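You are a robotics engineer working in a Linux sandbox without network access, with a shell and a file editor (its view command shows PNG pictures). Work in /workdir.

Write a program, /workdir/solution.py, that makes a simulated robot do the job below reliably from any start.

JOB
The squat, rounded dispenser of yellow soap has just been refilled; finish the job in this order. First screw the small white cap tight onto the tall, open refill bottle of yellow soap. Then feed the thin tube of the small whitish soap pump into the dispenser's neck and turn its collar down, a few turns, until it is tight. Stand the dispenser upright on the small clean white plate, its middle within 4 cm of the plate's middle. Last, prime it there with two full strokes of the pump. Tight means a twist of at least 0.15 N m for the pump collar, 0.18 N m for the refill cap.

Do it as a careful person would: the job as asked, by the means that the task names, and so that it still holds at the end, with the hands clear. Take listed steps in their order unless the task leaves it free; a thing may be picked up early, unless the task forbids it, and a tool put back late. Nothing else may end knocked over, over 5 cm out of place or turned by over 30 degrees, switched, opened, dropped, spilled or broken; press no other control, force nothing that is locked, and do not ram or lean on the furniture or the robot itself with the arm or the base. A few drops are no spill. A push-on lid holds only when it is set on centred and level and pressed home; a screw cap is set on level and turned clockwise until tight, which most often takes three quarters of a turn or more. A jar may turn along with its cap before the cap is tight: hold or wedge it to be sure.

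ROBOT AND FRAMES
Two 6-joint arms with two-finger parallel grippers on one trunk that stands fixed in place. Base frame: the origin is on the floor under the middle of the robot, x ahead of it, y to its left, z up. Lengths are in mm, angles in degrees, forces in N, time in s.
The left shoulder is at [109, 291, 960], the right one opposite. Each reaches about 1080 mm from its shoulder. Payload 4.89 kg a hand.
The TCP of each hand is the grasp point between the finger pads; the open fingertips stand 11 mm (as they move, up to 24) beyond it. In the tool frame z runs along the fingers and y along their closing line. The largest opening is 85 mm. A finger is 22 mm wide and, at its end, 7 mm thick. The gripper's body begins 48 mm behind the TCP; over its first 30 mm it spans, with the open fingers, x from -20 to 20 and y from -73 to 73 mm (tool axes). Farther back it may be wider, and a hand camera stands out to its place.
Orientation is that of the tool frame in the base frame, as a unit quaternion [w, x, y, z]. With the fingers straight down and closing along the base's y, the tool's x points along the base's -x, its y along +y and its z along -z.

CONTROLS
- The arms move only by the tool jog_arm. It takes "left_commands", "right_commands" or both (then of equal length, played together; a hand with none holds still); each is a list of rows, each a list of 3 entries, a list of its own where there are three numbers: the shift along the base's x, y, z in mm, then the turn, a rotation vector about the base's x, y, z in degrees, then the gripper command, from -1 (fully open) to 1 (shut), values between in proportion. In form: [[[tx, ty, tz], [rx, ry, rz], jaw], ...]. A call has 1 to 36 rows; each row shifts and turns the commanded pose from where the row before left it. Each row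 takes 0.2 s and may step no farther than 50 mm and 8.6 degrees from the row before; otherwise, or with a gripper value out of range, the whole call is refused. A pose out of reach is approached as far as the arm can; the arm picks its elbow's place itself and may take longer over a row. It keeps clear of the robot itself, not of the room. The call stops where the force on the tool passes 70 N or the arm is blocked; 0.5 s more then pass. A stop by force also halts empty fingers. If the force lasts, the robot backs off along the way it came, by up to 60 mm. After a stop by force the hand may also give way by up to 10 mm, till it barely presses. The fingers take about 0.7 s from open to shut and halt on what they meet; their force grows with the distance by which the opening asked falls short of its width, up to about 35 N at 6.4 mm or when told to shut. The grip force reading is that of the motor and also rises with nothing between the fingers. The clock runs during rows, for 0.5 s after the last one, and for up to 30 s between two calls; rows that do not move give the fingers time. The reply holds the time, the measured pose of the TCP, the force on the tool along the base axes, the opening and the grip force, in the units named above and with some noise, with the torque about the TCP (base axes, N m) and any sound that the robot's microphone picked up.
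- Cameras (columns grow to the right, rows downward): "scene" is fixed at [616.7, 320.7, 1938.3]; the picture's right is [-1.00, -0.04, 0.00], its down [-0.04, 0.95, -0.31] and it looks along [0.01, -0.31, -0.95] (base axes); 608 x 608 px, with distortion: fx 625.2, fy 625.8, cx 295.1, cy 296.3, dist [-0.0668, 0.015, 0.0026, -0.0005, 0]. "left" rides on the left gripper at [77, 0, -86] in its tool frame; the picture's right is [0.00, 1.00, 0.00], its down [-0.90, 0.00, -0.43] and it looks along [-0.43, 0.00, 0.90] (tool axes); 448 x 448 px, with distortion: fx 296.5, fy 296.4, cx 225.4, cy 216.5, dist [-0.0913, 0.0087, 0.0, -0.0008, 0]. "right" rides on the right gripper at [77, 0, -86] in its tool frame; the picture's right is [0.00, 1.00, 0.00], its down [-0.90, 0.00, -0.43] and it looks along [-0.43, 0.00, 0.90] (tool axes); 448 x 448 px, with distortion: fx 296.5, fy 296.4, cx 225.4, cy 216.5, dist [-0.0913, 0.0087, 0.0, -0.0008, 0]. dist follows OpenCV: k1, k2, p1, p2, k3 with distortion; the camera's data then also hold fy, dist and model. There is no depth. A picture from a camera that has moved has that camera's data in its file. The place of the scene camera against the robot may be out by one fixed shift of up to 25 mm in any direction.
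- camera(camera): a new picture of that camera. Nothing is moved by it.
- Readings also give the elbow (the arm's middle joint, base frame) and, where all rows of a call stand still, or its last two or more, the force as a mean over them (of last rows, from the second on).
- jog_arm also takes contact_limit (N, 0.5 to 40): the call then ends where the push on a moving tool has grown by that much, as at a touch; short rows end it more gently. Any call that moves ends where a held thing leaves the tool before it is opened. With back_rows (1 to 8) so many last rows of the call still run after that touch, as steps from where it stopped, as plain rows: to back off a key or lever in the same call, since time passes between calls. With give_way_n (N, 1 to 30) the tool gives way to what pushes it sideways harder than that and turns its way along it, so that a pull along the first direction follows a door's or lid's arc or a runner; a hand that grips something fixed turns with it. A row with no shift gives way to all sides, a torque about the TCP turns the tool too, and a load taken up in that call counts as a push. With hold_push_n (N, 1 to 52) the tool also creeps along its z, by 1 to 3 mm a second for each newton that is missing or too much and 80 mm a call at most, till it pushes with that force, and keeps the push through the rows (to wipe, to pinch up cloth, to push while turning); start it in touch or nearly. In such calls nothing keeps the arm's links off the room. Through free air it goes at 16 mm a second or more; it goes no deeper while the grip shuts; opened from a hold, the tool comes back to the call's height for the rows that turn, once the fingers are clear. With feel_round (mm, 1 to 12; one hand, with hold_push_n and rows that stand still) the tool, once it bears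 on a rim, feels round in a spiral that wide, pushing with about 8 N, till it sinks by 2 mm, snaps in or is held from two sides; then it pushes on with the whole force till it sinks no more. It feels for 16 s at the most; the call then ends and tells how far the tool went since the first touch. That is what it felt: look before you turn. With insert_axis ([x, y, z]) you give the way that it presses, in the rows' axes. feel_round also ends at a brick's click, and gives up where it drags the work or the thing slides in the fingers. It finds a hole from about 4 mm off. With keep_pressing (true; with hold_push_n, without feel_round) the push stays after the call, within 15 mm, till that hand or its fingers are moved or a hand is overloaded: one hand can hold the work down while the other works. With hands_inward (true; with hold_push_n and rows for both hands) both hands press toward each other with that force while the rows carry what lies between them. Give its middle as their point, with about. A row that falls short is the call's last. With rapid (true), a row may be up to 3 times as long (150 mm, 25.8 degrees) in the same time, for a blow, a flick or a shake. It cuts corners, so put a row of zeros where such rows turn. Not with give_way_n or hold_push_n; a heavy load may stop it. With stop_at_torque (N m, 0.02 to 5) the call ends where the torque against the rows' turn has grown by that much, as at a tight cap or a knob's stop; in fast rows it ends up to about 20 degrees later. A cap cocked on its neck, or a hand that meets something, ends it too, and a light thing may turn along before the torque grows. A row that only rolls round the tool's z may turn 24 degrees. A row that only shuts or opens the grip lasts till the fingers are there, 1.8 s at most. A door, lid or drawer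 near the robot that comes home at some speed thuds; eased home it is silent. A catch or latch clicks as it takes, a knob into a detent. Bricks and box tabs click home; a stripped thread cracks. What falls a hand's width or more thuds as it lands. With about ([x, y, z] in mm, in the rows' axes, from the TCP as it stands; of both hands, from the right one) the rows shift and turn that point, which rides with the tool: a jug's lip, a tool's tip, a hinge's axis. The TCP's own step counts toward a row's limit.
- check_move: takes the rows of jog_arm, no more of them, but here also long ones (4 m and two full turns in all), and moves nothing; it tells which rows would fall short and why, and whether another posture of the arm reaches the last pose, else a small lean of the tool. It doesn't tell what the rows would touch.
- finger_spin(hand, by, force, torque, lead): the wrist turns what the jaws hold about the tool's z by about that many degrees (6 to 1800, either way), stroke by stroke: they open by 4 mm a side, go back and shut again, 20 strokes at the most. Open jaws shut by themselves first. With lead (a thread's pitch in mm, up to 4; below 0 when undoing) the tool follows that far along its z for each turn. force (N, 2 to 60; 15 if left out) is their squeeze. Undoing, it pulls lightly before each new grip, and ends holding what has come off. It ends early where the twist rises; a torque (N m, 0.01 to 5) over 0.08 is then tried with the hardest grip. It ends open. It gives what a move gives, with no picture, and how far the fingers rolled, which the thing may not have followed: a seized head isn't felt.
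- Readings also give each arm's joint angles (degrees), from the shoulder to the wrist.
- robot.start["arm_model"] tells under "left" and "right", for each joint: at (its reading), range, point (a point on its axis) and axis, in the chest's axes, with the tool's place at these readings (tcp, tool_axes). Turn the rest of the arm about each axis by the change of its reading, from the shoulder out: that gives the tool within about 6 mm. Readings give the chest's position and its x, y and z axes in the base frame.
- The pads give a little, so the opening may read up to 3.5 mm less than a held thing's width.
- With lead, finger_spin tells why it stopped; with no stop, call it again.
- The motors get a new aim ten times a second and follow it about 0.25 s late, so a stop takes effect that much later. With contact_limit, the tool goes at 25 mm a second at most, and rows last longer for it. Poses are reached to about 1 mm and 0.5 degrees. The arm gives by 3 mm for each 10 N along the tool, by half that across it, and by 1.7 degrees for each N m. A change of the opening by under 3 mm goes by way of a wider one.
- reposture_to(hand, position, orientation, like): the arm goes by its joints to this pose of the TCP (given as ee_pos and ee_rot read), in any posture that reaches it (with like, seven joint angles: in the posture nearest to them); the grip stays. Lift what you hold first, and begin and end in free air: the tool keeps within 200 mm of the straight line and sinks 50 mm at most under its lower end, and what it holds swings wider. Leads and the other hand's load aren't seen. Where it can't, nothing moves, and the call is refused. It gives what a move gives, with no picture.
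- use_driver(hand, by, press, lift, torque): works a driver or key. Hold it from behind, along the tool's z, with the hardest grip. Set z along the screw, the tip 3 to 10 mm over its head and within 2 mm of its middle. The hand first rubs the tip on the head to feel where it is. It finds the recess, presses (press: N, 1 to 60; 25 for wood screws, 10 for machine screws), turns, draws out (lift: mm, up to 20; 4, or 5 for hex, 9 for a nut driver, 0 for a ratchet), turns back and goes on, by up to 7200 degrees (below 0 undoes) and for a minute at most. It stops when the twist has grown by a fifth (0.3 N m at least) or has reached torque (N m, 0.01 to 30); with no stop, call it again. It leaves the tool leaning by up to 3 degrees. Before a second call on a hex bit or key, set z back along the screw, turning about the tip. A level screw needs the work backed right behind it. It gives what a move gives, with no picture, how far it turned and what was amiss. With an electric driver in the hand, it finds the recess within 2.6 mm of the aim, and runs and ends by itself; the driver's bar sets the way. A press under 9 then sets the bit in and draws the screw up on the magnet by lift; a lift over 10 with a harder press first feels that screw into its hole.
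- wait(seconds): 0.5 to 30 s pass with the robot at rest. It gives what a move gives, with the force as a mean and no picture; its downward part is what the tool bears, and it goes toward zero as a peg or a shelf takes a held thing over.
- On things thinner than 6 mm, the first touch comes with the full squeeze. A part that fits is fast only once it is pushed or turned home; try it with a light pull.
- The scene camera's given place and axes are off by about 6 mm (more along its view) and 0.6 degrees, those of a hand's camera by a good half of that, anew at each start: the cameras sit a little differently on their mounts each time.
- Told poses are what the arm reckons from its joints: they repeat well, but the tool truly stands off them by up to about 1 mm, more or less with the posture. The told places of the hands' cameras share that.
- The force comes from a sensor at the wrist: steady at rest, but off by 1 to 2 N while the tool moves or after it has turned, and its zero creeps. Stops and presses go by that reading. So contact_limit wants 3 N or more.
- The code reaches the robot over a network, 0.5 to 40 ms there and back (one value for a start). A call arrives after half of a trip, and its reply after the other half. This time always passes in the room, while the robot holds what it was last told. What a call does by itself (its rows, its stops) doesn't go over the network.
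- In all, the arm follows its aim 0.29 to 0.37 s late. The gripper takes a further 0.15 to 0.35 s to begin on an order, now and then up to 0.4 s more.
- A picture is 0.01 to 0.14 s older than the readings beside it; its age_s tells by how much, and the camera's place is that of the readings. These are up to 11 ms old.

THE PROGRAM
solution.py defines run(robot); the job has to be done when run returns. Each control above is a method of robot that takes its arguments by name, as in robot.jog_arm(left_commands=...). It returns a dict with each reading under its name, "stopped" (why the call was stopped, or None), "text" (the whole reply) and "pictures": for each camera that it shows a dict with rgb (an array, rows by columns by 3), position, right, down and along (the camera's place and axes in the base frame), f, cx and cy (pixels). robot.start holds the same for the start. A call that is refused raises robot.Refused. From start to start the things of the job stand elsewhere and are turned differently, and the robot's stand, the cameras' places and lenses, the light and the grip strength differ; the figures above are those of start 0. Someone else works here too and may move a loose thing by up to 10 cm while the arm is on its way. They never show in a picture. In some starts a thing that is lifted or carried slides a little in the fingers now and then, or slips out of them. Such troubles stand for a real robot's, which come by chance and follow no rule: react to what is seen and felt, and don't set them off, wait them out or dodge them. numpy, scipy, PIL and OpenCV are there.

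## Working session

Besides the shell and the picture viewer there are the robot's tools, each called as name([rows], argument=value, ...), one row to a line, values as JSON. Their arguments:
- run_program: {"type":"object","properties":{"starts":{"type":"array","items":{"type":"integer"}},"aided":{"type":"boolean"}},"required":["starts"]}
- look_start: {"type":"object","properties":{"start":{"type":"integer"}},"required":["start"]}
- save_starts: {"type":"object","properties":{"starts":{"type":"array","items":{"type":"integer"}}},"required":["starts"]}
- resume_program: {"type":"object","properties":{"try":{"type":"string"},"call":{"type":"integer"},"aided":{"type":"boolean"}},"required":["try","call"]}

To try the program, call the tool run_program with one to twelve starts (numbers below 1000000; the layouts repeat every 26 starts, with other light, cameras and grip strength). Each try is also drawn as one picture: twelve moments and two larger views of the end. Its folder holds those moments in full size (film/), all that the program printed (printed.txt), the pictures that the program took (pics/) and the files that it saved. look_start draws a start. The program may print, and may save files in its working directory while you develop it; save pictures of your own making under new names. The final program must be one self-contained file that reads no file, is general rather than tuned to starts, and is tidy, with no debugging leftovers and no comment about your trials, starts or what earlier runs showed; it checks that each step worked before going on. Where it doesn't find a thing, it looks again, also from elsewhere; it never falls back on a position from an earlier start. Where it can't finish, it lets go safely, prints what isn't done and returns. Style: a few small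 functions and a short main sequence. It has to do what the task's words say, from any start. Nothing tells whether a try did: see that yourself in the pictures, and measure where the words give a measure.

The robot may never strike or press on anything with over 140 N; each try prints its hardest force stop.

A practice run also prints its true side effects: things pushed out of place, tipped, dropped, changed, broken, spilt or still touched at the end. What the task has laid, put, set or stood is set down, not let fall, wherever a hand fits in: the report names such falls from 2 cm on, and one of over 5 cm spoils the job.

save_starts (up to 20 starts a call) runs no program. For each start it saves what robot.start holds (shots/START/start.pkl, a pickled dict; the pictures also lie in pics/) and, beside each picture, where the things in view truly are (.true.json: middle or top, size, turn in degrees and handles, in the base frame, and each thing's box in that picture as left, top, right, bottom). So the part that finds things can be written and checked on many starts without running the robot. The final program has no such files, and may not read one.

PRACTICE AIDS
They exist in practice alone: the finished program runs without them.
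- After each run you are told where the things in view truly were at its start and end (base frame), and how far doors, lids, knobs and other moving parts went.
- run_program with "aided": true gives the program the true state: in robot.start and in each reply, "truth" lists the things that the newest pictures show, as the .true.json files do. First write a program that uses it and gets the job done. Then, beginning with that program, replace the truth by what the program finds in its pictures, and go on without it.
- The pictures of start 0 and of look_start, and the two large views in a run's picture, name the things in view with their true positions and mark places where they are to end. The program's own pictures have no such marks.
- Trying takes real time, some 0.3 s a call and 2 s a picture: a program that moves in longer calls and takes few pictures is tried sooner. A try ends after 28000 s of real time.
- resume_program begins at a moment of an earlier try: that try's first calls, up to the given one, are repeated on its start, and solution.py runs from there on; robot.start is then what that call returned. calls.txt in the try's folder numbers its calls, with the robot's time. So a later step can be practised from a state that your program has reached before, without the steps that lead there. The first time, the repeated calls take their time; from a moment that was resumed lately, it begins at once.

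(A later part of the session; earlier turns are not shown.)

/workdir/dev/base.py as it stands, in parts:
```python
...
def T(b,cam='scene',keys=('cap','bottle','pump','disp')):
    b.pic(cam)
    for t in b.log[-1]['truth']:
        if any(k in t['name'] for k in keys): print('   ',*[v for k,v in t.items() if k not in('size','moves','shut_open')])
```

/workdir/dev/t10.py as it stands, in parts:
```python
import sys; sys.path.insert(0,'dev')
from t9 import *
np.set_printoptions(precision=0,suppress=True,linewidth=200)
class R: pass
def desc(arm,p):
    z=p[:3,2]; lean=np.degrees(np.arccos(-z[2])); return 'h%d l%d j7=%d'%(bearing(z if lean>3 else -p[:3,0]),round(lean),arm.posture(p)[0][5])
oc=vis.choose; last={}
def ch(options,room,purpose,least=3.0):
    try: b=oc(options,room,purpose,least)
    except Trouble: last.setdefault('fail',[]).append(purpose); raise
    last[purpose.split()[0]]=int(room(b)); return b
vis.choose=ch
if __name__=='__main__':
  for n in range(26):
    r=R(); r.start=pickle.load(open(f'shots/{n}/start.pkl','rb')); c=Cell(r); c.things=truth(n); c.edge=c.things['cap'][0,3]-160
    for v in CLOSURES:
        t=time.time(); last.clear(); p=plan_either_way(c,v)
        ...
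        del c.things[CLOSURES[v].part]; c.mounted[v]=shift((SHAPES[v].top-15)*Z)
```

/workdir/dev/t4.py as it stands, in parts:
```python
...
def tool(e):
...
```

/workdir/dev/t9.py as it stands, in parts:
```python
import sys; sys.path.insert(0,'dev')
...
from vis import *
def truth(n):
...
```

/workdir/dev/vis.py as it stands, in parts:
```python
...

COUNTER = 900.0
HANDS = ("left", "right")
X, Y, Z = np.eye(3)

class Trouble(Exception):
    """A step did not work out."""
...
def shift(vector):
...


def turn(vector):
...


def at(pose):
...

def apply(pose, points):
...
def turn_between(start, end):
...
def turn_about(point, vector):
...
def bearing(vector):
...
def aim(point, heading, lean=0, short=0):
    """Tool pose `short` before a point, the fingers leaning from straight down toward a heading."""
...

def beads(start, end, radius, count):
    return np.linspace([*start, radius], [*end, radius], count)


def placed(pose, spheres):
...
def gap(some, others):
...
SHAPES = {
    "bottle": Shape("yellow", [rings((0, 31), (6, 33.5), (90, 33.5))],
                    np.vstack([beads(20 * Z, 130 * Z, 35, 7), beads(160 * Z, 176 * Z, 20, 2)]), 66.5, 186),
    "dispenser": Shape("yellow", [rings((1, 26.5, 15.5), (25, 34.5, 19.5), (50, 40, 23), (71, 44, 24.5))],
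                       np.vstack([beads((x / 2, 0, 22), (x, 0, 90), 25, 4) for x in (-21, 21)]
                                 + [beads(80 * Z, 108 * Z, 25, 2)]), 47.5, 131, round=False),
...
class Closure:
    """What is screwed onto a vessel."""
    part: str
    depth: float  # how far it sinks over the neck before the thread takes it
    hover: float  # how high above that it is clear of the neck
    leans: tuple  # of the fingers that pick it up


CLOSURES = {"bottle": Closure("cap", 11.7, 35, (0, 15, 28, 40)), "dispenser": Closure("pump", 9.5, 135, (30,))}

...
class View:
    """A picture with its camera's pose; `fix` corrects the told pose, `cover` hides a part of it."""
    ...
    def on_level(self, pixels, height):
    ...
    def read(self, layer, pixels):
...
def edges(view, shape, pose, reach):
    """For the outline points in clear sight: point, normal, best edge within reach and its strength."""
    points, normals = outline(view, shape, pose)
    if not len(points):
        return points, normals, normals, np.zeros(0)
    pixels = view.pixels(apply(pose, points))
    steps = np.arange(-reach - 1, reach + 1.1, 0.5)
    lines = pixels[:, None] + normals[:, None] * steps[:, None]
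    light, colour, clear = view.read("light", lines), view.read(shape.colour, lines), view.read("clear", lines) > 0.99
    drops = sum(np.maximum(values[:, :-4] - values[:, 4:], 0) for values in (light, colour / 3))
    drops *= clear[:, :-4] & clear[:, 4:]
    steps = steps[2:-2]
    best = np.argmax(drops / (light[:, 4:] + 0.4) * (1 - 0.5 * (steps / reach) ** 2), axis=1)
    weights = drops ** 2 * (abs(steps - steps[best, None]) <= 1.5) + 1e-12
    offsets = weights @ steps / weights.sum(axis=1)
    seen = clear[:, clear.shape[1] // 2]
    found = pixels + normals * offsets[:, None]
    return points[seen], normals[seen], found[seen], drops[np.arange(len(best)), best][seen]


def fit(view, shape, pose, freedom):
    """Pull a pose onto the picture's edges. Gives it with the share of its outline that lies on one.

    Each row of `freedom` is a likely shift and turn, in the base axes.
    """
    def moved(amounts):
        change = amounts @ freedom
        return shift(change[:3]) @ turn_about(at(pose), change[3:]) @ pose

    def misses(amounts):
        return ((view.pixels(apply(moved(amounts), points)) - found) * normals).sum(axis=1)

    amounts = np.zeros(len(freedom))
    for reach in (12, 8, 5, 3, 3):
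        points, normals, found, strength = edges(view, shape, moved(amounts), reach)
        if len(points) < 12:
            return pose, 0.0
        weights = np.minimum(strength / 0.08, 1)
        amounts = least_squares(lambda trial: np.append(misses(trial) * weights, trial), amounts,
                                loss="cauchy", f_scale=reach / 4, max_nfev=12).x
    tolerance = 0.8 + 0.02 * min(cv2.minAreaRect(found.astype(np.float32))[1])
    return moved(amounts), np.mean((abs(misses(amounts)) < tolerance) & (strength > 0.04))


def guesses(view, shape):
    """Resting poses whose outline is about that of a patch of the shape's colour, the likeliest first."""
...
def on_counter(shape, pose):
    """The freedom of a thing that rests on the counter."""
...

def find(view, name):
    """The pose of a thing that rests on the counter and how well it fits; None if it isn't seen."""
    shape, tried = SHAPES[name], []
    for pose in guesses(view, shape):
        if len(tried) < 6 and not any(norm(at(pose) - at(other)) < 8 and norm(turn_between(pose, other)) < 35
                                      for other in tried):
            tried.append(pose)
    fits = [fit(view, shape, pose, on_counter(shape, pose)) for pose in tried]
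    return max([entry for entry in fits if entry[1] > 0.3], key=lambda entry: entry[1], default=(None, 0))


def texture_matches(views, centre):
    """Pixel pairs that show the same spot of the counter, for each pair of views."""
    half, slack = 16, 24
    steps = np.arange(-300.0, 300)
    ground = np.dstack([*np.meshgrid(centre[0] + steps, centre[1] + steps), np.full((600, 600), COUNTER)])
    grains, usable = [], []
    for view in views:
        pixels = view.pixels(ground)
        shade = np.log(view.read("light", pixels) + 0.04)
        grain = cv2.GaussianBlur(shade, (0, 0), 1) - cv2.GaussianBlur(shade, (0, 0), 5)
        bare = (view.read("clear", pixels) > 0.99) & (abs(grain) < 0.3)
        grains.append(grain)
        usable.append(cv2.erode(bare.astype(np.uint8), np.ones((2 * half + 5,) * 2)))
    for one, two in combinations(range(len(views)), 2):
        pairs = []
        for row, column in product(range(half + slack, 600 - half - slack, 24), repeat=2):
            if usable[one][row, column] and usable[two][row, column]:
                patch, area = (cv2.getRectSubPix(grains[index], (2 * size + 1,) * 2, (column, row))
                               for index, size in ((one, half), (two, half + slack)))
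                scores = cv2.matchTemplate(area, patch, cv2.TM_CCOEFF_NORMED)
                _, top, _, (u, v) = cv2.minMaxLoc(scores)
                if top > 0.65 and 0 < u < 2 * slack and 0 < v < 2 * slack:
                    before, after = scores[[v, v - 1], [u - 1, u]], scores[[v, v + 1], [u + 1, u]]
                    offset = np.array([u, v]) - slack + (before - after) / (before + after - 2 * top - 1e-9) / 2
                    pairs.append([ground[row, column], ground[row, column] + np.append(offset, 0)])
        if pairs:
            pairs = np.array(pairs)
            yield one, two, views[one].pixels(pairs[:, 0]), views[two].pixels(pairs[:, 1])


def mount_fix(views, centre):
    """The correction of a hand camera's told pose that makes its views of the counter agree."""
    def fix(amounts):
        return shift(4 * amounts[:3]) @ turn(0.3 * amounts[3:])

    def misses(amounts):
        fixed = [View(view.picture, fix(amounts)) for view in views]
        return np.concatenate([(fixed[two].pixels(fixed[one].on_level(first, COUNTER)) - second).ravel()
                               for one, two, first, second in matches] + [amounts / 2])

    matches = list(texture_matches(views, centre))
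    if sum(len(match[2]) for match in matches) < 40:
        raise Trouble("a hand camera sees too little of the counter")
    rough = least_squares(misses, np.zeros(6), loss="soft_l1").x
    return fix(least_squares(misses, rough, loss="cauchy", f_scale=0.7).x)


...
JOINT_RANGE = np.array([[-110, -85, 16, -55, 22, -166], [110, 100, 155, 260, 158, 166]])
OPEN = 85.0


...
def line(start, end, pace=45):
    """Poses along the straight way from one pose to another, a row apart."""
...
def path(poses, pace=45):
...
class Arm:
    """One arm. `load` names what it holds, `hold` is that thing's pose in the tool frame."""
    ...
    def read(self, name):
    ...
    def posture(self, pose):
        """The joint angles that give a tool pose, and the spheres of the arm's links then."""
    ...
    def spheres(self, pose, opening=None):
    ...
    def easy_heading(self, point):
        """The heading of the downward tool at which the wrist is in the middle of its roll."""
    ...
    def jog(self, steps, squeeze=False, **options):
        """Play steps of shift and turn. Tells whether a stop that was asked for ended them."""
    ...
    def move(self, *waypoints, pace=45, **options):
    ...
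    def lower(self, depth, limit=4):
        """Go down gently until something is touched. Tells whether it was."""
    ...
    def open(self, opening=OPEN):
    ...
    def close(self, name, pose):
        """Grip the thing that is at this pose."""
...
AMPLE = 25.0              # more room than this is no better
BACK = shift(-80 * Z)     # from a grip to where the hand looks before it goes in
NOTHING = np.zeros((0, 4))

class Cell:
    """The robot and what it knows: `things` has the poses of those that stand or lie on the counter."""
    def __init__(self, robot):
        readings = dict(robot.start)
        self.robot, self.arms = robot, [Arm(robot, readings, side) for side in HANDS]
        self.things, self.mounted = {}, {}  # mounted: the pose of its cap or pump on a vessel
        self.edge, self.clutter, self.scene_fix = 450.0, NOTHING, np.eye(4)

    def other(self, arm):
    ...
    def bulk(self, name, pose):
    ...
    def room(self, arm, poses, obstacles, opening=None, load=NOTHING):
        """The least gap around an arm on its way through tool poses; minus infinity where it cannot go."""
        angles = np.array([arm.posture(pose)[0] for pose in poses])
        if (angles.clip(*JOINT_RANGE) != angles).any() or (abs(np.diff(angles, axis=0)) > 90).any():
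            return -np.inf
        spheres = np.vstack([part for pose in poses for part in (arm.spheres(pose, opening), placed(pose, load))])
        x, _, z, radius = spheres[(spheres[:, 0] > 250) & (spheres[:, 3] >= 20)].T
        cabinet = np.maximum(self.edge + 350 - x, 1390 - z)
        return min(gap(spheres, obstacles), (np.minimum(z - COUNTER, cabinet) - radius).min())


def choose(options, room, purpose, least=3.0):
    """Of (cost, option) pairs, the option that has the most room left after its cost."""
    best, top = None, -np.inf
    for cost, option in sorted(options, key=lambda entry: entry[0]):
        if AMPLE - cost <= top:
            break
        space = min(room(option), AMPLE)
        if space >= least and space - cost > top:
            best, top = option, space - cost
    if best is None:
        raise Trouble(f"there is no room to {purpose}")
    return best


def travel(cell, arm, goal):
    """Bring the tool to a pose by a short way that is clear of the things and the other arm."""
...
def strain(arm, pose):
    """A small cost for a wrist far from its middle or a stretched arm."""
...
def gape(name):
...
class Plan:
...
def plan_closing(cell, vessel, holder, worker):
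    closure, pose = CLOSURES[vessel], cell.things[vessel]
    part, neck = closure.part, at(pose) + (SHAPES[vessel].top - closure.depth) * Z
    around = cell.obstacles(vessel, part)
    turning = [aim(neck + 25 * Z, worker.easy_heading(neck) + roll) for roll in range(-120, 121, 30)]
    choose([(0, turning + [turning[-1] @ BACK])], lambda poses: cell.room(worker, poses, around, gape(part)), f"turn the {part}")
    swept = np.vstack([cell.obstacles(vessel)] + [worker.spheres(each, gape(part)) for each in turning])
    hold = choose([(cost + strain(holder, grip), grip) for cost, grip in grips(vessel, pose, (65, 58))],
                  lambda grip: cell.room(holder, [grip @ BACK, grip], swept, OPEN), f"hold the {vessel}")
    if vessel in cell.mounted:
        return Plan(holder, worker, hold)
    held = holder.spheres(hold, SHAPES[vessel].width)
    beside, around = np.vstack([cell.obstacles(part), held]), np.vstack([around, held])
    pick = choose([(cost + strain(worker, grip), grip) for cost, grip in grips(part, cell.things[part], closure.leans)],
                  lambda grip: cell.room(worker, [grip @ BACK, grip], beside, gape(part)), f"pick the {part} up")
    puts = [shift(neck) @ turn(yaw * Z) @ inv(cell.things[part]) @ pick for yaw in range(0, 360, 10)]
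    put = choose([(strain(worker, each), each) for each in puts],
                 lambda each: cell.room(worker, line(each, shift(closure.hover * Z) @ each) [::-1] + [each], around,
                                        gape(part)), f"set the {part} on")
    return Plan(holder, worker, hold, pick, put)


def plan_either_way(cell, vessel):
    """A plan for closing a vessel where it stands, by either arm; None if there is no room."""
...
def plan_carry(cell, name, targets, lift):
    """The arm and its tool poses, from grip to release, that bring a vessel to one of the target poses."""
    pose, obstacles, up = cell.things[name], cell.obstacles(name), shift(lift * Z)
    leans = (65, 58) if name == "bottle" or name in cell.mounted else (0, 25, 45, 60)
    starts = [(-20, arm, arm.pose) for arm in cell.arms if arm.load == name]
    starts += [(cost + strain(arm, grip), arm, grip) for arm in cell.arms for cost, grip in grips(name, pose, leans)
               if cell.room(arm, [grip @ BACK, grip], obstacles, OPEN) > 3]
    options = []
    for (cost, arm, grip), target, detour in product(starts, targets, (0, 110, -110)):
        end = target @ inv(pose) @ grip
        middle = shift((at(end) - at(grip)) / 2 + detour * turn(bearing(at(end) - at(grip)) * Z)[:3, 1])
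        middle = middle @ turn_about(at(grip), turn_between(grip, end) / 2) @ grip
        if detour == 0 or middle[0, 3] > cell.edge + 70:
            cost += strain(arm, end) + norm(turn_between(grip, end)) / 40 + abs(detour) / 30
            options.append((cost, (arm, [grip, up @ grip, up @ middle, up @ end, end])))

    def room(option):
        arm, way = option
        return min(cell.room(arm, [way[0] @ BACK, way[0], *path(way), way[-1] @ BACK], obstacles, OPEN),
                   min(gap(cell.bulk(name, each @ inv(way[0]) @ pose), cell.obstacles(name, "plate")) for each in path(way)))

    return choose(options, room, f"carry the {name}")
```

```bash
cd /workdir; cat > src/e_steps.py <<'E'
# ---------------------------------------------------------------- looking

def survey(cell):
    """Bring the places of all things up to date with the scene camera. Gives the names of those seen."""
    view, seen = cell.view(), []
    used = [CLOSURES[vessel].part for vessel in cell.mounted] + [arm.load for arm in cell.arms]
    for name in SHAPES:
        pose = None if name in used else find(view, name, cell.things)
        if pose is not None:
            seen.append(name)
            if name not in cell.things or differ(name, pose, cell.things[name], 12):
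                cell.things[name] = pose
    return seen


def map_counter(cell, view):
    """Find the counter's front edge, and whatever stands on it besides the known things."""
    ground = np.dstack([*np.meshgrid(np.arange(380.0, 1200, 4), np.arange(-600.0, 700, 4))])
    pixels = view.pixels(np.insert(ground, 2, COUNTER, axis=2))
    shade = np.log(view.read("light", pixels) + 0.04)[60:260, :75]
    cell.edge = ground[0, np.argmax(np.median(shade[:, :-3] - shade[:, 3:], axis=0)) + 2, 0]
    bare = View(view.picture, cell.scene_fix, np.vstack([view.cover, cell.obstacles() + (0, 0, 0, 18)]))
    points = np.insert(ground[::8, ::8], 2, COUNTER + 50, axis=2)
    pixels = bare.pixels(points)
    taken = (bare.read("white", pixels) > 0.55) & (bare.read("clear", pixels) > 0.99) & (points[..., 0] > cell.edge + 250)
    taken &= norm(points - at(cell.things["plate"]), axis=2) > 120
    cell.clutter = np.vstack([np.insert(points[taken] + z * Z, 3, 30, axis=1) for z in (-20, 30)])


def calibrate(cell):
    """Correct the hand cameras by the counter's grain, then the scene camera by what they see."""
    scene, views = cell.view(), []
    for arm in cell.arms:
        centre = np.array([680, 200, COUNTER + 270]) * arm.mirror
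        own = []
        for side, roll in ((1, 70), (-1, 70), (-1, -70), (1, -70)):
            point = centre + 55 * side * Y * arm.mirror
            travel(cell, arm, aim(point, arm.easy_heading(centre) + roll * arm.mirror[1]))
            own.append(cell.view(arm))
        travel(cell, arm, arm.rest)
        arm.camera_fix = mount_fix(own, centre)
        views += [View(view.picture, arm.camera_fix, view.cover) for view in own]
    pixels, points = [], []
    for name in ("pump", "cap", "dispenser", "bottle"):
        rough = find(scene, name, cell.things)
        if rough is not None:
            exact = find(min(views, key=lambda view: norm(view.pixels(at(rough)) - (224, 170))), name, cell.things)
            if exact is not None and norm(at(exact) - at(rough)) < 60:
                cell.things[name] = exact
                pixels.append(scene.pixels(at(rough)))
                points.append(at(exact))
    if len(points) < 2:
        raise Trouble("the cameras do not agree on the things")
    cell.scene_fix = solve_fix(lambda fix: View(scene.picture, fix).pixels(np.array(points)) - pixels, 8, 0.25)
    survey(cell)
    search(cell, "plate")
    map_counter(cell, cell.view())


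def look_down(cell, arm, point, height):
    """A view from about straight above a point, the fingers this high over it."""
    other = cell.other(arm)
    obstacles = np.vstack([cell.obstacles(), other.spheres(other.pose if other.load else other.rest)])
    poses = [(lean / 5, aim(point, heading, lean, height) @ shift(-(70 + lean) * X))
             for lean, heading in product((0, 20, 40), range(0, 360, 20))]
    travel(cell, arm, choose([(cost + strain(arm, pose) + len(line(arm.pose, pose)) / 4, pose) for cost, pose in poses],
                             lambda pose: cell.room(arm, [pose], obstacles), "look from above"))
    return cell.view(arm)


def search(cell, *names):
    """Make sure of the places of these things; look with the hand cameras for those that the scene camera misses."""
    missing = set(names) - set(survey(cell))
    spots = [at(cell.things[name]) for name in missing if name in cell.things]
    spots += [np.array([cell.edge + x, y, COUNTER]) for x, y in product((90, 260), (-130, -380, 130, 380))]
    for spot in spots:
        if missing:
            view = look_down(cell, cell.arms[int(spot[1] < 0)], spot, 260)
            found = {name: pose for name in missing if (pose := find(view, name, cell.things)) is not None}
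            cell.things.update(found)
            missing -= set(found)
    if missing:
        raise Trouble(f"cannot find the {' and the '.join(missing)}")


def confirm(cell, view, name, tolerance):
    """Make sure that a thing is still about where it was. Gives its pose as it is seen now."""
    before, pose = cell.things[name], find(view, name, cell.things)
    if pose is None or differ(name, pose, before, tolerance):
        cell.things[name] = before if pose is None else pose
        raise Trouble(f"the {name} is no longer where it was")
    return pose


def inspect_load(cell, arm, near):
    """Hold a small part over bare counter near a tool pose and see how it sits in the fingers."""
    shape, other = SHAPES[arm.load], cell.other(arm)
    load, obstacles = placed(arm.hold, shape.spheres), np.vstack([cell.obstacles(), other.spheres(other.pose)])

    def backdrop(pose):
        eye = np.append(apply(pose, CAMERA), 0)
        rays = placed(pose, load) - eye
        shadow = np.vstack([eye + rays * (COUNTER + z - eye[2]) / rays[:, 2:3] for z in (0, 70, 140)])
        return max(-gap(shadow, cell.obstacles()), (cell.edge + shadow[:, 3] - shadow[:, 0]).max(), -10) / 4

    poses = [shift(turn(heading * Z)[:3, 0] * distance) @ near for heading, distance in product(range(0, 360, 30), (70, 120, 170))]
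    travel(cell, arm, choose([(backdrop(pose) + norm(at(pose) - at(near)) / 50, pose) for pose in poses],
                             lambda pose: cell.room(arm, [pose], obstacles, load=load), f"look at the {arm.load}"))
    arm.hold = fit_in_hand(cell.view(arm), shape, arm.pose, arm.hold)


# ---------------------------------------------------------------- handling

def take(cell, arm, name, grip):
    """Go near a thing, look at it once more and grip it."""
    planned = cell.things[name]
    arm.opening = gape(name)
    travel(cell, arm, grip @ BACK)
    cell.things[name] = confirm(cell, cell.view(arm), name, 15)
    grip = cell.things[name] @ inv(planned) @ grip
    arm.move(grip @ shift(-70 * Z), grip, pace=12)
    arm.close(name, cell.things[name])


def release(arm):
    arm.open(gape(arm.load))
    arm.move(arm.pose @ BACK, pace=15)


def carry(cell, name, targets, lift):
    """Bring a vessel, low over the counter, to one of the target poses and set it down there."""
    arm, way = plan_carry(cell, name, targets, lift)
    for each in cell.arms:
        if each.load and not (each is arm and np.allclose(way[0], arm.pose)):
            release(each)
    travel(cell, cell.other(arm), cell.other(arm).rest)
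    if not arm.load:
        take(cell, arm, name, way[0])
    try:
        arm.move(shift(lift * Z) @ arm.pose, pace=5)
        arm.move(*way[2:4], pace=20)
        if not arm.lower(lift + 6, 5):
            raise Trouble(f"the {name} did not touch down")
    finally:
        cell.things[name] = standing(arm.pose @ arm.hold, targets[0][2, 3])
    release(arm)


def make_room(cell, vessel):
    """A plan for closing a vessel, which is first moved a little if there is no room for that where it stands."""
    plan, pose = plan_either_way(cell, vessel), cell.things[vessel]
    if plan:
        return plan
    yaws = [0] if SHAPES[vessel].round else range(-90, 90, 30)
    moves = sorted(product(range(-200, 201, 40), range(-280, 281, 40), yaws), key=lambda move: norm(np.multiply(move, (1, 1, 0.5))))
    for x, y, yaw in moves[1:]:
        trial, target = copy(cell), shift((x, y, 0)) @ pose @ turn(yaw * Z)
        trial.things, trial.margin = {**cell.things, vessel: target}, 10
        if target[0, 3] > cell.edge + 70 and gap(cell.bulk(vessel, target), cell.obstacles(vessel)) > AMPLE \
                and plan_either_way(trial, vessel) and can_carry(cell, vessel, target):
            carry(cell, vessel, [target], LOW)
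            plan = plan_either_way(cell, vessel)
            break
    if not plan:
        raise Trouble(f"there is no room to close the {vessel}")
    return plan


def set_on(cell, plan, vessel):
    """Pick up the vessel's cap or pump and lower it over the neck, down to the thread."""
    arm, closure = plan.worker, CLOSURES[vessel]
    take(cell, arm, closure.part, plan.pick)
    cell.put_back = cell.things.pop(closure.part)
    arm.move(arm.pose @ BACK, pace=20)
    inspect_load(cell, arm, shift(closure.hover[2] * Z) @ plan.put)
    seat = shift(at(cell.things[vessel]) + (SHAPES[vessel].top - closure.depth) * Z)
    seat = seat @ turn(bearing((plan.put @ arm.hold)[:3, 0]) * Z)
    hover, near, home = (seat @ shift(offset) @ inv(arm.hold) for offset in (closure.hover, 28 * Z, -4 * Z))
    travel(cell, arm, hover)
    arm.way_out = hover
    arm.move(near, home, pace=4, contact_limit=4)
    for _ in range(2):
        if 4 < (arm.pose @ arm.hold - seat)[2, 3] < closure.depth + 25:
            arm.jog([np.zeros(6)] * 3, hold_push_n=5, feel_round=4, insert_axis=[0, 0, -1])
    if (arm.pose @ arm.hold - seat)[2, 3] > 4:
        raise Trouble(f"the {closure.part} did not go over the neck")
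    cell.mounted[vessel] = inv(cell.things[vessel]) @ seat
    arm.open(gape(closure.part))
    arm.move(arm.pose @ shift(-(SHAPES[closure.part].top + 12) * Z), pace=15)


def snug(arm):
    """Turn the held part on in small steps until the twist at rest shows that it is tight."""
    name = arm.load
    arm.open(SHAPES[name].width + 6)
    slack, twists = arm.read("moment")[2], []
    arm.close(name, arm.pose)
    while len(twists) < 18 and max(twists, default=0) < 0.38:
        arm.jog([[0, 0, 0, 0, 0, -2]] + [np.zeros(6)] * 2)
        twists.append(arm.read("moment")[2] - slack)
    return twists[-1] >= 0.38 or min(twists[-5:]) > 0.21


def screw(cell, arm, vessel):
    """Turn the part that sits on a held vessel clockwise, stroke by stroke, until it is tight."""
    part, seat = CLOSURES[vessel].part, cell.things[vessel] @ cell.mounted[vessel]
    clear, easy = shift((SHAPES[part].top + 6) * Z), arm.easy_heading(at(seat))
    heading = easy + 90 if SHAPES[part].round else easy + 150 - (easy + 150 - bearing(seat[:3, 0])) % 180
    point, turned = at(seat) + 28 * Z, 0
    arm.opening = gape(part)
    travel(cell, arm, clear @ aim(point, heading))
    while turned < 1100:
        arm.move(aim(point - turned / 360 * PITCH * Z, heading), pace=15)
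        arm.close(part, arm.pose)
        wrist = arm.read("joint angles")[-1]
        stiff = arm.roll(easy - 90 - heading, 12, hold_push_n=4, stop_at_torque=0.3)
        stroke = abs(arm.read("joint angles")[-1] - wrist)
        tight = stiff and snug(arm)
        turned, heading = turned + stroke, heading - stroke
        arm.open(gape(part))
        arm.move(clear @ arm.pose, pace=25)
        if tight:
            return
        if heading < easy - 20:
            arm.roll(180)
            heading += 180
    raise Trouble(f"the {part} turns without getting tight")


def close_vessel(cell, vessel):
    search(cell, vessel, *([] if vessel in cell.mounted else [CLOSURES[vessel].part]))
    plan = make_room(cell, vessel)
    take(cell, plan.holder, vessel, plan.hold)
    top = at(cell.things[vessel]) + SHAPES[vessel].top * Z
    cell.things[vessel] = confirm(cell, look_down(cell, plan.worker, top, 50), vessel, 10)
    plan.holder.hold = inv(plan.holder.pose) @ cell.things[vessel]
    if vessel not in cell.mounted:
        set_on(cell, plan, vessel)
    screw(cell, plan.worker, vessel)
    travel(cell, plan.worker, plan.worker.rest)
    return plan.holder


def stroke_pump(arm, top):
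    """Press the pump's head from this tool pose down to its stop and let it come up again."""
    arm.move(shift(5 * Z) @ top, pace=5)
    idle = arm.read("ft_force")[2]
    arm.move(shift(-18 * Z) @ top, pace=4)
    depth = 18
    while arm.read("ft_force")[2] - idle < 18 and depth < 28:
        arm.jog([[0, 0, -2, 0, 0, 0]] + [np.zeros(6)] * 2)
        depth += 2
    full = (top - arm.pose)[2, 3] > 10 and arm.read("ft_force")[2] - idle > 15
    arm.jog([[0, 0, (depth + 6) / 6, 0, 0, 0]] * 6 + [np.zeros(6)] * 3)
    if not full:
        raise Trouble("the pump did not make a full stroke")


# ---------------------------------------------------------------- the job

def cap_bottle(cell):
    release(close_vessel(cell, "bottle"))


def fit_pump(cell):
    close_vessel(cell, "dispenser")


def stand_on_plate(cell):
    search(cell, "plate")
    well = at(cell.things["plate"]) + 6 * Z
    if norm(at(cell.things["dispenser"]) - well) > 25:
        carry(cell, "dispenser", [shift(well) @ turn(yaw * Z) for yaw in range(0, 360, 20)], 28)


def prime(cell):
    head = at(cell.things["dispenser"]) + 161 * Z
    options = [(abs(lean - 45) / 5 + strain(arm, pose) + len(line(arm.pose, pose)) / 4, (arm, pose, heading))
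               for arm, heading, lean in product(cell.arms, range(-80, 81, 10), (35, 45, 55))
               for pose in [aim(head + 20 * Z, heading, lean) @ shift((-11, 0, -24))]]

    def approach(pose, heading):
        return [shift(-90 * turn(heading * Z)[:3, 0]) @ pose, pose, shift(-40 * Z) @ pose]

    arm, over, heading = choose(options, lambda option: cell.room(option[0], approach(*option[1:]), cell.obstacles("dispenser")),
                                "press the pump")
    travel(cell, arm, approach(over, heading)[0])
    seen = confirm(cell, cell.view(arm), "dispenser", 15)
    arm.opening = 0
    arm.move(shift(at(seen) - at(cell.things["dispenser"])) @ over, pace=15)
    if not arm.lower(28, 3):
        raise Trouble("the pump's head was not felt")
    top = arm.pose
    while cell.strokes < 2:
        stroke_pump(arm, top)
        cell.strokes += 1
    arm.move(shift(20 * Z) @ arm.pose @ BACK)


def clear_hands(cell):
    """Set down and let go of whatever is held, and take both arms back."""
    for arm in sorted(cell.arms, key=lambda each: each.load in CLOSURES):
        if arm.load:
            release(arm)
        arm.opening = OPEN
        travel(cell, arm, arm.rest)


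STEPS = ((calibrate, "look over the counter"), (cap_bottle, "screw the cap onto the refill bottle"),
         (fit_pump, "screw the pump into the dispenser"), (stand_on_plate, "stand the dispenser on the plate"),
         (prime, "prime the pump with two strokes"))


def attempt(cell, step, tries=4):
    """Do a step; after trouble, let go and begin it anew. Tells whether it worked."""
    for _ in range(tries):
        try:
            step(cell)
            return True
        except (Trouble, cell.robot.Refused) as trouble:
            print(f"{step.__name__}: {trouble}")
            with suppress(Trouble, cell.robot.Refused):
                clear_hands(cell)
    return False


def run(robot):
    cell = Cell(robot)
    for index, (step, _) in enumerate(STEPS):
        if not attempt(cell, step):
            print("Not done: " + "; ".join(words for _, words in STEPS[index:]))
            return
    attempt(cell, clear_hands)
E
python3 - <<'E'
s=open('src/a_geom.py').read()
s=s.replace('hover: float  # how high above that it is clear of the neck','hover: tuple  # from there to where its lowest tip is clear over the neck')
s=s.replace('Closure("cap", 11.7, 35, (0, 15, 28, 40)), "dispenser": Closure("pump", 9.5, 135, (30,))}','Closure("cap", 11.7, (0, 0, 32), (0, 15, 28, 40)),\n            "dispenser": Closure("pump", 9.5, (-1.7, -3.5, 132), (30,))}')
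s=s.replace('COUNTER = 900.0\n','COUNTER = 900.0\nPITCH = 3.0  # of both threads\n')
s=s.replace('''def beads(''','''def standing(pose, height):
    return shift((*at(pose)[:2], height)) @ turn(bearing(pose[:3, 0]) * Z)


def beads(''')
open('src/a_geom.py','w').write(s)

s=open('src/c_arm.py').read()
s=s.replace("OPEN = 85.0\n","CAMERA = np.array([77.0, 0.0, -86.0])  # in the tool frame\nOPEN = 85.0\n")
open('src/c_arm.py','w').write(s)

s=open('src/d_plan.py').read()
s=s.replace("[worker.spheres(each, gape(part)) for each in turning]","[worker.posture(turning[0])[1]]")
s=s.replace("turning + [turning[-1] @ BACK]","turning + [shift((SHAPES[part].top + 15) * Z) @ turning[-1]]")
s=s.replace("""line(each, shift(closure.hover * Z) @ each) [::-1] + [each], around,
                                        gape(part))""","""path([each @ shift(-30 * Z), each, shift(closure.hover) @ each]), around,
                                        gape(part))""")
s=s.replace("least=3.0","least=8.0").replace("OPEN) > 3]","OPEN) > 8]")
s=s.replace("NOTHING = np","LOW = 8.0                 # how high a vessel is lifted to be moved over bare counter\nNOTHING = np")
s=s.replace("self.edge, self.clutter, self.scene_fix = 450.0, NOTHING, np.eye(4)","self.edge, self.clutter, self.scene_fix = 450.0, NOTHING, np.eye(4)\n        self.margin, self.strokes = 0, 0")
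s=s.replace("if (angles.clip(*JOINT_RANGE) != angles).any() or","if (angles.clip(*JOINT_RANGE + [[self.margin], [-self.margin]]) != angles).any() or")
s=s.replace("min(gap(spheres, obstacles), (np.minimum(z - COUNTER, cabinet) - radius).min())","min(gap(spheres, obstacles) - self.margin, (np.minimum(z - COUNTER + 5, cabinet) - radius).min())")
s=s.rstrip()+'''


def can_carry(cell, name, target):
    with suppress(Trouble):
        return plan_carry(cell, name, [target], LOW)
    return None


'''
open('src/d_plan.py','w').write(s)

s=open('src/b_vision.py').read()
a=s.index('def find(view, name):'); b=s.index('def texture_matches')
s=s[:a]+'''def differ(name, pose, other, tolerance):
    """Whether two poses of a thing put any of its bulk this far apart."""
    some, others = (placed(each, SHAPES[name].spheres)[:, :3] for each in (pose, other))
    return cdist(some, others).min(axis=1).max() > tolerance


def best_fit(view, name, poses):
    shape, tried = SHAPES[name], []
    for pose in poses:
        if len(tried) < 8 and all(differ(name, pose, other, 7) for other in tried):
            tried.append(pose)
    fits = [fit(view, shape, pose, on_counter(shape, pose)) for pose in tried]
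    return max(fits, key=lambda entry: entry[1], default=(None, 0))


def find(view, name, known):
    """The pose of a thing that rests on the counter, or None. `known` has the last poses of all things."""
    shape, last = SHAPES[name], [known[name]] if name in known else []
    pose, quality = best_fit(view, name, last)
    if quality < 0.85:
        pose, quality = best_fit(view, name, last + guesses(view, shape))
    if quality < (0.7 if shape.colour == "white" else 0.45):
        return None
    for rival, place in known.items():
        if rival not in (name, "plate") and gap(placed(pose, shape.spheres), placed(place, SHAPES[rival].spheres)) < -10:
            if best_fit(view, rival, [place])[1] > quality - 0.1:
                return None
    if last and name == "dispenser" and pose[:3, 0] @ last[0][:3, 0] < 0:
        return pose @ turn(180 * Z)
    return pose


'''+s[b:]
a=s.index('def mount_fix')
s=s[:a]+'''def solve_fix(misses, likely_shift, likely_turn):
    """The correction of a camera's told pose that leaves the least misses, in pixels."""
    def fix(amounts):
        return shift(likely_shift * amounts[:3]) @ turn(likely_turn * amounts[3:])

    def all_misses(amounts):
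        return np.append(misses(fix(amounts)), amounts / 2)

    rough = least_squares(all_misses, np.zeros(6), loss="soft_l1").x
    return fix(least_squares(all_misses, rough, loss="cauchy", f_scale=0.7).x)


def mount_fix(views, centre):
    """The correction of a hand camera's told pose that makes its views of the counter agree."""
    def misses(fix):
        fixed = [View(view.picture, fix) for view in views]
        return np.vstack([fixed[two].pixels(fixed[one].on_level(first, COUNTER)) - second
                          for one, two, first, second in matches])

    matches = list(texture_matches(views, centre))
    if sum(len(match[2]) for match in matches) < 40:
        raise Trouble("a hand camera sees too little of the counter")
    return solve_fix(misses, 4, 0.3)


'''
s=s.replace('''        if len(points) < 12:
            return pose, 0.0''','''        if len(points) < 12:
            return pose, 0.0''')
s=s.replace('''    return points[seen], normals[seen], found[seen], drops[np.arange(len(best)), best][seen]''','''    seen &= seen.mean() > 0.45
    return points[seen], normals[seen], found[seen], drops[np.arange(len(best)), best][seen]''')
open('src/b_vision.py','w').write(s)
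E
cat > dev/hook.py <<'E'


# ================= development hooks =================
import pickle, time as _time, traceback as _tb
np.set_printoptions(precision=1, suppress=True, linewidth=200)
_NAMES = {'bottle': 'soap refill bottle', 'dispenser': 'soap dispenser', 'cap': 'refill cap', 'pump': 'soap pump', 'plate': 'side plate'}
_G = {'truth': {}, 'pics': [], 'cell': None, 't': 0, 'f': None}
def _log(*a):
    print('%6.1f' % _G['t'], *a, file=_G['f'], flush=True)
def _true(name):
    t = _G['truth'].get(_NAMES.get(name))
    if not t: return None
    if name == 'pump':
        return np.array(t['handles'][0]) + 44 * np.array(t['axis'])
    if name == 'plate': return np.array([*t['top'][:2], 900.])
    return np.array([*t['centre'][:2], t['foot_top_z'][0]])
def _tinfo(name):
    t = _G['truth'].get(_NAMES.get(name)) or {}
    return {k: t[k] for k in ('yaw', 'tilt', 'axis', 'now') if k in t}
class _Spy:
    def __init__(s, r):
        s.r = r; s.start = r.start; s.Refused = r.Refused; s.note(r.start)
    def note(s, rep):
        for t in rep.get('truth') or []: _G['truth'][t['name']] = t
        _G['t'] = rep.get('t', _G['t'])
    def where(s):
        return '>'.join(f.name for f in _tb.extract_stack()[:-2] if f.name not in ('run', 'attempt', 'jog', 'w', '<module>', 'view') and 'solution' in f.filename)
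    def camera(s, **k):
        rep = s.r.camera(**k); s.note(rep); c = _G['cell']
        _G['pics'].append(dict(cam=k['camera'], pic=rep['pictures'][k['camera']], truth=dict(_G['truth']), where=s.where(), things=dict(c.things), t=_G['t'], edge=c.edge, clutter=c.clutter, scene_fix=c.scene_fix, mounted=dict(c.mounted),
            arms={a.side: dict(pose=a.pose, opening=a.opening, load=a.load, hold=a.hold, fix=a.camera_fix) for a in c.arms}))
        _log('PIC', len(_G['pics']) - 1, k['camera'], s.where())
        return rep
    def jog_arm(s, **k):
        rep = s.r.jog_arm(**k); s.note(rep); h = 'left' if 'left_commands' in k else 'right'
        a = _G['cell'].arms[h == 'right']; ex = ''
        if a.load and _true(a.load) is not None:
            P = Arm(None, rep, h).pose; ex = '%s err %s %s' % (a.load, at(P @ a.hold) - _true(a.load), list(_tinfo(a.load).values()))
        snd = [l for l in rep['text'].split('\n') if not l.startswith(('left_', 'right_', 'chest', 't:')) and 'joints allow' not in l and 'stopped in' not in l and not l.startswith('truth')]
        _log(h[0], s.where(), len(k[h + '_commands']), rep[h + '_ee_pos'], 'F', rep[h + '_ft_force'], 'Mz', rep[h + '_moment'][2], 'w', rep[h + '_width'], 'j7', rep[h + '_joint angles'][-1], ex, (rep['stopped'] or '')[:110], str(snd)[:200] if snd else '')
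        return rep
    def __getattr__(s, n): return getattr(s.r, n)
def _wrap(name, after):
    f = globals()[name]
    def w(*a, **k):
        t = _time.process_time(); r = f(*a, **k); after(r, _time.process_time() - t, *a, **k); return r
    globals()[name] = w
def _after_find(r, dt, view, name, *a, **k):
    tr = _true(name)
    _log('   find', name, None if r is None else (at(r), int(bearing(r[:3, 2 if name == 'pump' else 0])), 'q%.2f' % fit(view, SHAPES[name], r, on_counter(SHAPES[name], r))[1]), '' if r is None or tr is None else 'err %s' % (at(r) - tr), _tinfo(name) or '')
_wrap('find', _after_find)
_wrap('solve_fix', lambda r, dt, m, *a: _log('   fix', at(r), turn_between(np.eye(4), r).round(2).tolist(), len(m(r)), 'res %.2f' % np.median(abs(m(r)))))
_wrap('fit_in_hand', lambda r, dt, v, s, tool, hold: _log('   in hand', at(hold), '->', at(r), turn_between(hold, r)))
_wrap('map_counter', lambda r, dt, c, v: _log('   edge', c.edge, len(c.clutter)))
_ci = Cell.__init__
def _init(s, r): _G['cell'] = s; _ci(s, r)
Cell.__init__ = _init
_ti = Trouble.__init__
_run = run
_print = print
def print(*a, **k):
    _print(*a, **k)
    if 'file' not in k: _log('PRINT', *a)
def run(robot):
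    _G['f'] = open('trace.txt', 'w')
    try:
        _run(_Spy(robot))
    finally:
        _print('sim time', _G['t']); _G['f'].close()
        pickle.dump(_G['pics'], open('log.pkl', 'wb'))
E
python3 - <<'E'
s=open('/workdir/src/b_vision.py').read()
s=s.replace('def texture_matches','''def fit_in_hand(view, shape, tool, hold):
    """The pose in the tool frame of a held part, which may have slid along the pads."""
    across, closing, along = tool[:3, :3].T
    freedom = [[*3 * across, 0, 0, 0], [*3 * along, 0, 0, 0], [*0.5 * closing, 0, 0, 0], [0, 0, 0, *5 * closing],
               [0, 0, 0, *5 * (tool @ hold)[:3, 2]]]
    pose, quality = fit(view, shape, tool @ hold, np.array(freedom))
    return hold


def texture_matches''')
open('/workdir/src/b_vision.py','w').write(s)
E
cat > mk.sh <<'E'
#!/bin/bash
cd /workdir; cat src/[a-e]_*.py > dev/vis.py
if [ "$1" = final ]; then cp dev/vis.py solution.py; else cat dev/vis.py dev/hook.py $1 > solution.py; fi
python3 -c "import solution"
E
chmod +x mk.sh; ./mk.sh; python3 dev/t10.py | grep -v "bot.*'right'" | cut -c1-200 | grep None
```

```text
0 dis [708. 256.] 139 None {'turn': 62, 'fail': ['hold the dispenser', 'turn the pump']} 0.0
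1 dis [716.  92.] -39 None {'turn': 59, 'hold': 27, 'fail': ['pick the pump up', 'turn the pump']} 0.0
6 dis [674. 270.] 167 None {'turn': 148, 'hold': 27, 'fail': ['pick the pump up', 'turn the pump']} 0.0
7 dis [725. 177.] 167 None {'turn': 97, 'hold': 27, 'fail': ['pick the pump up', 'turn the pump']} 0.0
9 dis [621. 295.] -92 None {'turn': 197, 'fail': ['hold the dispenser', 'turn the pump']} 0.0
10 dis [754. 269.] 71 None {'turn': 118, 'fail': ['hold the dispenser', 'turn the pump']} 0.0
13 dis [522. 153.] 101 None {'turn': 197, 'fail': ['hold the dispenser', 'pick the pump up'], 'hold': 27} 0.0
15 dis [659.  15.] 59 None {'turn': 35, 'fail': ['hold the dispenser', 'pick the pump up'], 'hold': 27} 0.0
16 dis [563. 186.] -46 None {'turn': 166, 'hold': 27, 'fail': ['pick the pump up', 'pick the pump up']} 0.0
18 dis [572. -40.] 114 None {'turn': 59, 'fail': ['hold the dispenser', 'pick the pump up'], 'hold': 27} 0.0
21 dis [575.  91.] -43 None {'turn': 140, 'hold': 27, 'fail': ['pick the pump up', 'pick the pump up']} 0.0
22 dis [572. 203.] 174 None {'turn': 197, 'hold': 27, 'fail': ['pick the pump up', 'pick the pump up']} 0.0
23 dis [736. -88.] -75 None {'fail': ['turn the pump', 'pick the pump up'], 'turn': 52, 'hold': 27} 0.0
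24 dis [614. 206.] 146 None {'turn': 188, 'hold': 27, 'fail': ['pick the pump up', 'turn the pump']} 0.0
25 dis [566. 255.] -1 None {'turn': 178, 'hold': 27, 'fail': ['pick the pump up', 'turn the pump']} 0.0
```

```bash
cd /workdir; cat > dev/fake.py <<'E'
import sys; sys.path.insert(0,'dev')
from t9 import *
import traceback
np.set_printoptions(precision=0,suppress=True,linewidth=200)
class Fake:
    class Refused(Exception): pass
    def __init__(s,n,jit=None):
        s.start=pickle.load(open(f'shots/{n}/start.pkl','rb')); s.T=truth(n); s.st=dict(s.start); s.t=0; s.turned=0; s.pics=0; s.log=[]
        s.P={h:Arm(None,s.st,h).pose for h in HANDS}; s.edge=s.T['cap'][0,3]-160; s.top=None
        h=at(s.T['pump'])
        s.clutter=np.array([[h[0]+x,h[1]+y,z,30] for x in range(200,480,32) for y in range(-105,300,32) for z in (930,980)],float)
        if jit is not None:
            rng=np.random.default_rng(jit); k=rng.choice(['cap','pump','bottle','dispenser','plate'])
            while True:
                P=shift(turn(rng.uniform(0,360)*Z)[:3,0]*rng.uniform(40,100))@turn_about(at(s.T[k]),rng.uniform(-25,25)*Z*(not SHAPES[k].round))@s.T[k]
                b=placed(P,SHAPES[k].spheres)
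                if (b[:,0]-b[:,3]).min()>s.edge and gap(b,np.vstack([s.clutter]+[placed(p,SHAPES[j].spheres) for j,p in s.T.items() if j!=k]))>10: break
            s.T[k]=P; s.log.append('%s %s'%(k,at(P)[:2]))
    def camera(s,camera): s.pics+=1; return {'pictures':{camera:s.start['pictures'][camera]}}
    def jog_arm(s,**k):
        h='left' if 'left_commands' in k else 'right'; rows=k[h+'_commands']; st=None; fr=[f.name for f in traceback.extract_stack()]
        s.t+=.5+.2*len(rows)+(1 if len(rows)==1 else 0)
        for a,b,j in rows:
            assert norm(a)<=50 and (norm(b)<=8.6 or (norm(a)==0 and norm(b)<=24)),(a,b)
            s.P[h]=shift(a)@turn_about(at(s.P[h]),b)@s.P[h]
        f=sys._getframe(2); arm=s.cell.arms[h=='right']
        if 'close' in fr: s.st[h+'_width']=SHAPES[f.f_locals['name']].width
        elif not arm.load: s.st[h+'_width']=(1-j)*42.5
        if 'contact_limit' in k: st='force on the tool changed'; s.P[h]=shift((4 if 'set_on' in fr else 6)*Z)@s.P[h]; s.top=s.P[h][2,3]
        if arm.load in CLOSURES and 'carry' in fr: s.T[arm.load]=s.P[h]@arm.hold
        if 'stop_at_torque' in k:
            s.turned-=sum(r[1][2] for r in rows)
            if s.turned>500: st='torque grew'; s.turned=0
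        s.st[h+'_moment']=[0,0,.5 if 'snug' in fr and arm.load else 0]
        s.st[h+'_ft_force']=[0,0,max(0,s.top-s.P[h][2,3]) if 'stroke_pump' in fr else 0]
        s.st[h+'_ee_pos']=at(s.P[h]).tolist(); s.st[h+'_ee_rot']=np.roll(Rotation.from_matrix(s.P[h][:3,:3]).as_quat(),1).tolist()
        s.st[h+'_joint angles']=list(arm.posture(s.P[h])[0]); s.st['stopped']=st; s.st['text']=''
        return dict(s.st)
def go(n,jit=None):
    F=Fake(n,jit)
    vis.find=lambda view,name,known,*a,**k:F.T[name]
    vis.mount_fix=vis.solve_fix=lambda *a:np.eye(4)
    vis.fit_in_hand=lambda v,s,t,h:h
    def mc(c,v): c.edge,c.clutter=F.edge,F.clutter
    vis.map_counter=mc
    def init(c,r): F.cell=c; CI(c,r)
    Cell.__init__=init
    def ca(cell,name,targets,lift):
        p=cell.things[name]; t=F.t; CA(cell,name,targets,lift); q=cell.things[name]; F.log.append('%s%s/%d(%ds)'%(name[:3],(at(q)-at(p))[:2],turn_between(p,q)[2],F.t-t))
    vis.carry=ca
    vis.print=lambda *a:F.log.append('!!'+' '.join(map(str,a)))
    t=time.time(); vis.run(F); return '%s %s sim %d pics %d cpu %.1f %s'%(n,jit,F.t,F.pics,time.time()-t,' '.join(dict.fromkeys(F.log)))
CI=Cell.__init__; CA=vis.carry
if __name__=='__main__':
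    from multiprocessing import Pool
    jobs=[(n,None) for n in range(26)] if len(sys.argv)<2 else [(j%26,j) for j in range(int(sys.argv[1]),int(sys.argv[2]))]
    for r in Pool(2).starmap(go,jobs): print(r[:300])
E
export OMP_NUM_THREADS=1; time python3 dev/fake.py
```

```text
0 None sim 265 pics 25 cpu 2.0 dis[120.  -0.]/-60(18s) dis[ 112. -176.]/-38(14s)
1 None sim 274 pics 26 cpu 1.5 dis[0. 0.]/29(17s) dis[211. -52.]/-10(28s)
2 None sim 244 pics 25 cpu 1.3 dis[288. -21.]/-2(28s)
3 None sim 238 pics 24 cpu 1.2 dis[342.  -3.]/-129(15s)
4 None sim 236 pics 24 cpu 1.3 dis[175. -96.]/-8(14s)
5 None sim 247 pics 24 cpu 1.1 dis[183. 103.]/-2(14s)
6 None sim 261 pics 26 cpu 1.6 dis[  0. -40.]/60(18s) dis[ 188. -117.]/-46(28s)
7 None sim 273 pics 26 cpu 1.6 dis[  0. -40.]/29(17s) dis[ 165. -107.]/-16(28s)
8 None sim 243 pics 24 cpu 1.0 dis[208. 125.]/-67(14s)
9 None sim 261 pics 26 cpu 1.6 dis[ 40. -80.]/-59(19s) dis[ 244. -106.]/-28(28s)
10 None sim 265 pics 26 cpu 1.5 dis[  0. -40.]/-29(18s) dis[ 186. -149.]/-60(28s)
11 None sim 244 pics 25 cpu 1.4 dis[233.  11.]/18(28s)
12 None sim 231 pics 24 cpu 1.1 dis[246. -64.]/-62(15s)
13 None sim 259 pics 25 cpu 1.5 dis[ 40. -40.]/29(17s) dis[242. -87.]/-50(15s)
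14 None sim 236 pics 24 cpu 1.2 dis[ 227. -106.]/-28(15s)
15 None sim 249 pics 25 cpu 1.8 dis[-40.   0.]/-29(21s) dis[271.  15.]/-69(15s)
16 None sim 249 pics 25 cpu 1.3 dis[ 0. -0.]/-60(22s) dis[ 232. -108.]/-114(15s)
17 None sim 243 pics 25 cpu 1.5 dis[197. -40.]/-56(28s)
18 None sim 249 pics 25 cpu 1.4 dis[40. -0.]/60(18s) dis[185. 114.]/-13(14s)
19 None sim 232 pics 24 cpu 1.4 dis[313. 121.]/-23(16s)
20 None sim 232 pics 24 cpu 1.0 dis[220. -57.]/-100(15s)
21 None sim 249 pics 25 cpu 1.3 dis[0. 0.]/29(17s) dis[215. -43.]/13(14s)
22 None sim 247 pics 25 cpu 1.2 dis[ 40. -40.]/0(17s) dis[ 274. -121.]/-14(15s)
23 None sim 265 pics 25 cpu 1.8 dis[-40.  40.]/-60(22s) dis[194.  28.]/-64(14s)
24 None sim 246 pics 25 cpu 1.4 dis[ -0. -40.]/30(17s) dis[ 263. -103.]/-36(15s)
25 None sim 263 pics 26 cpu 1.6 dis[ 40. -80.]/0(17s) dis[ 287. -119.]/-18(28s)
real	0m20.314s
user	0m36.199s
sys	0m0.237s
```

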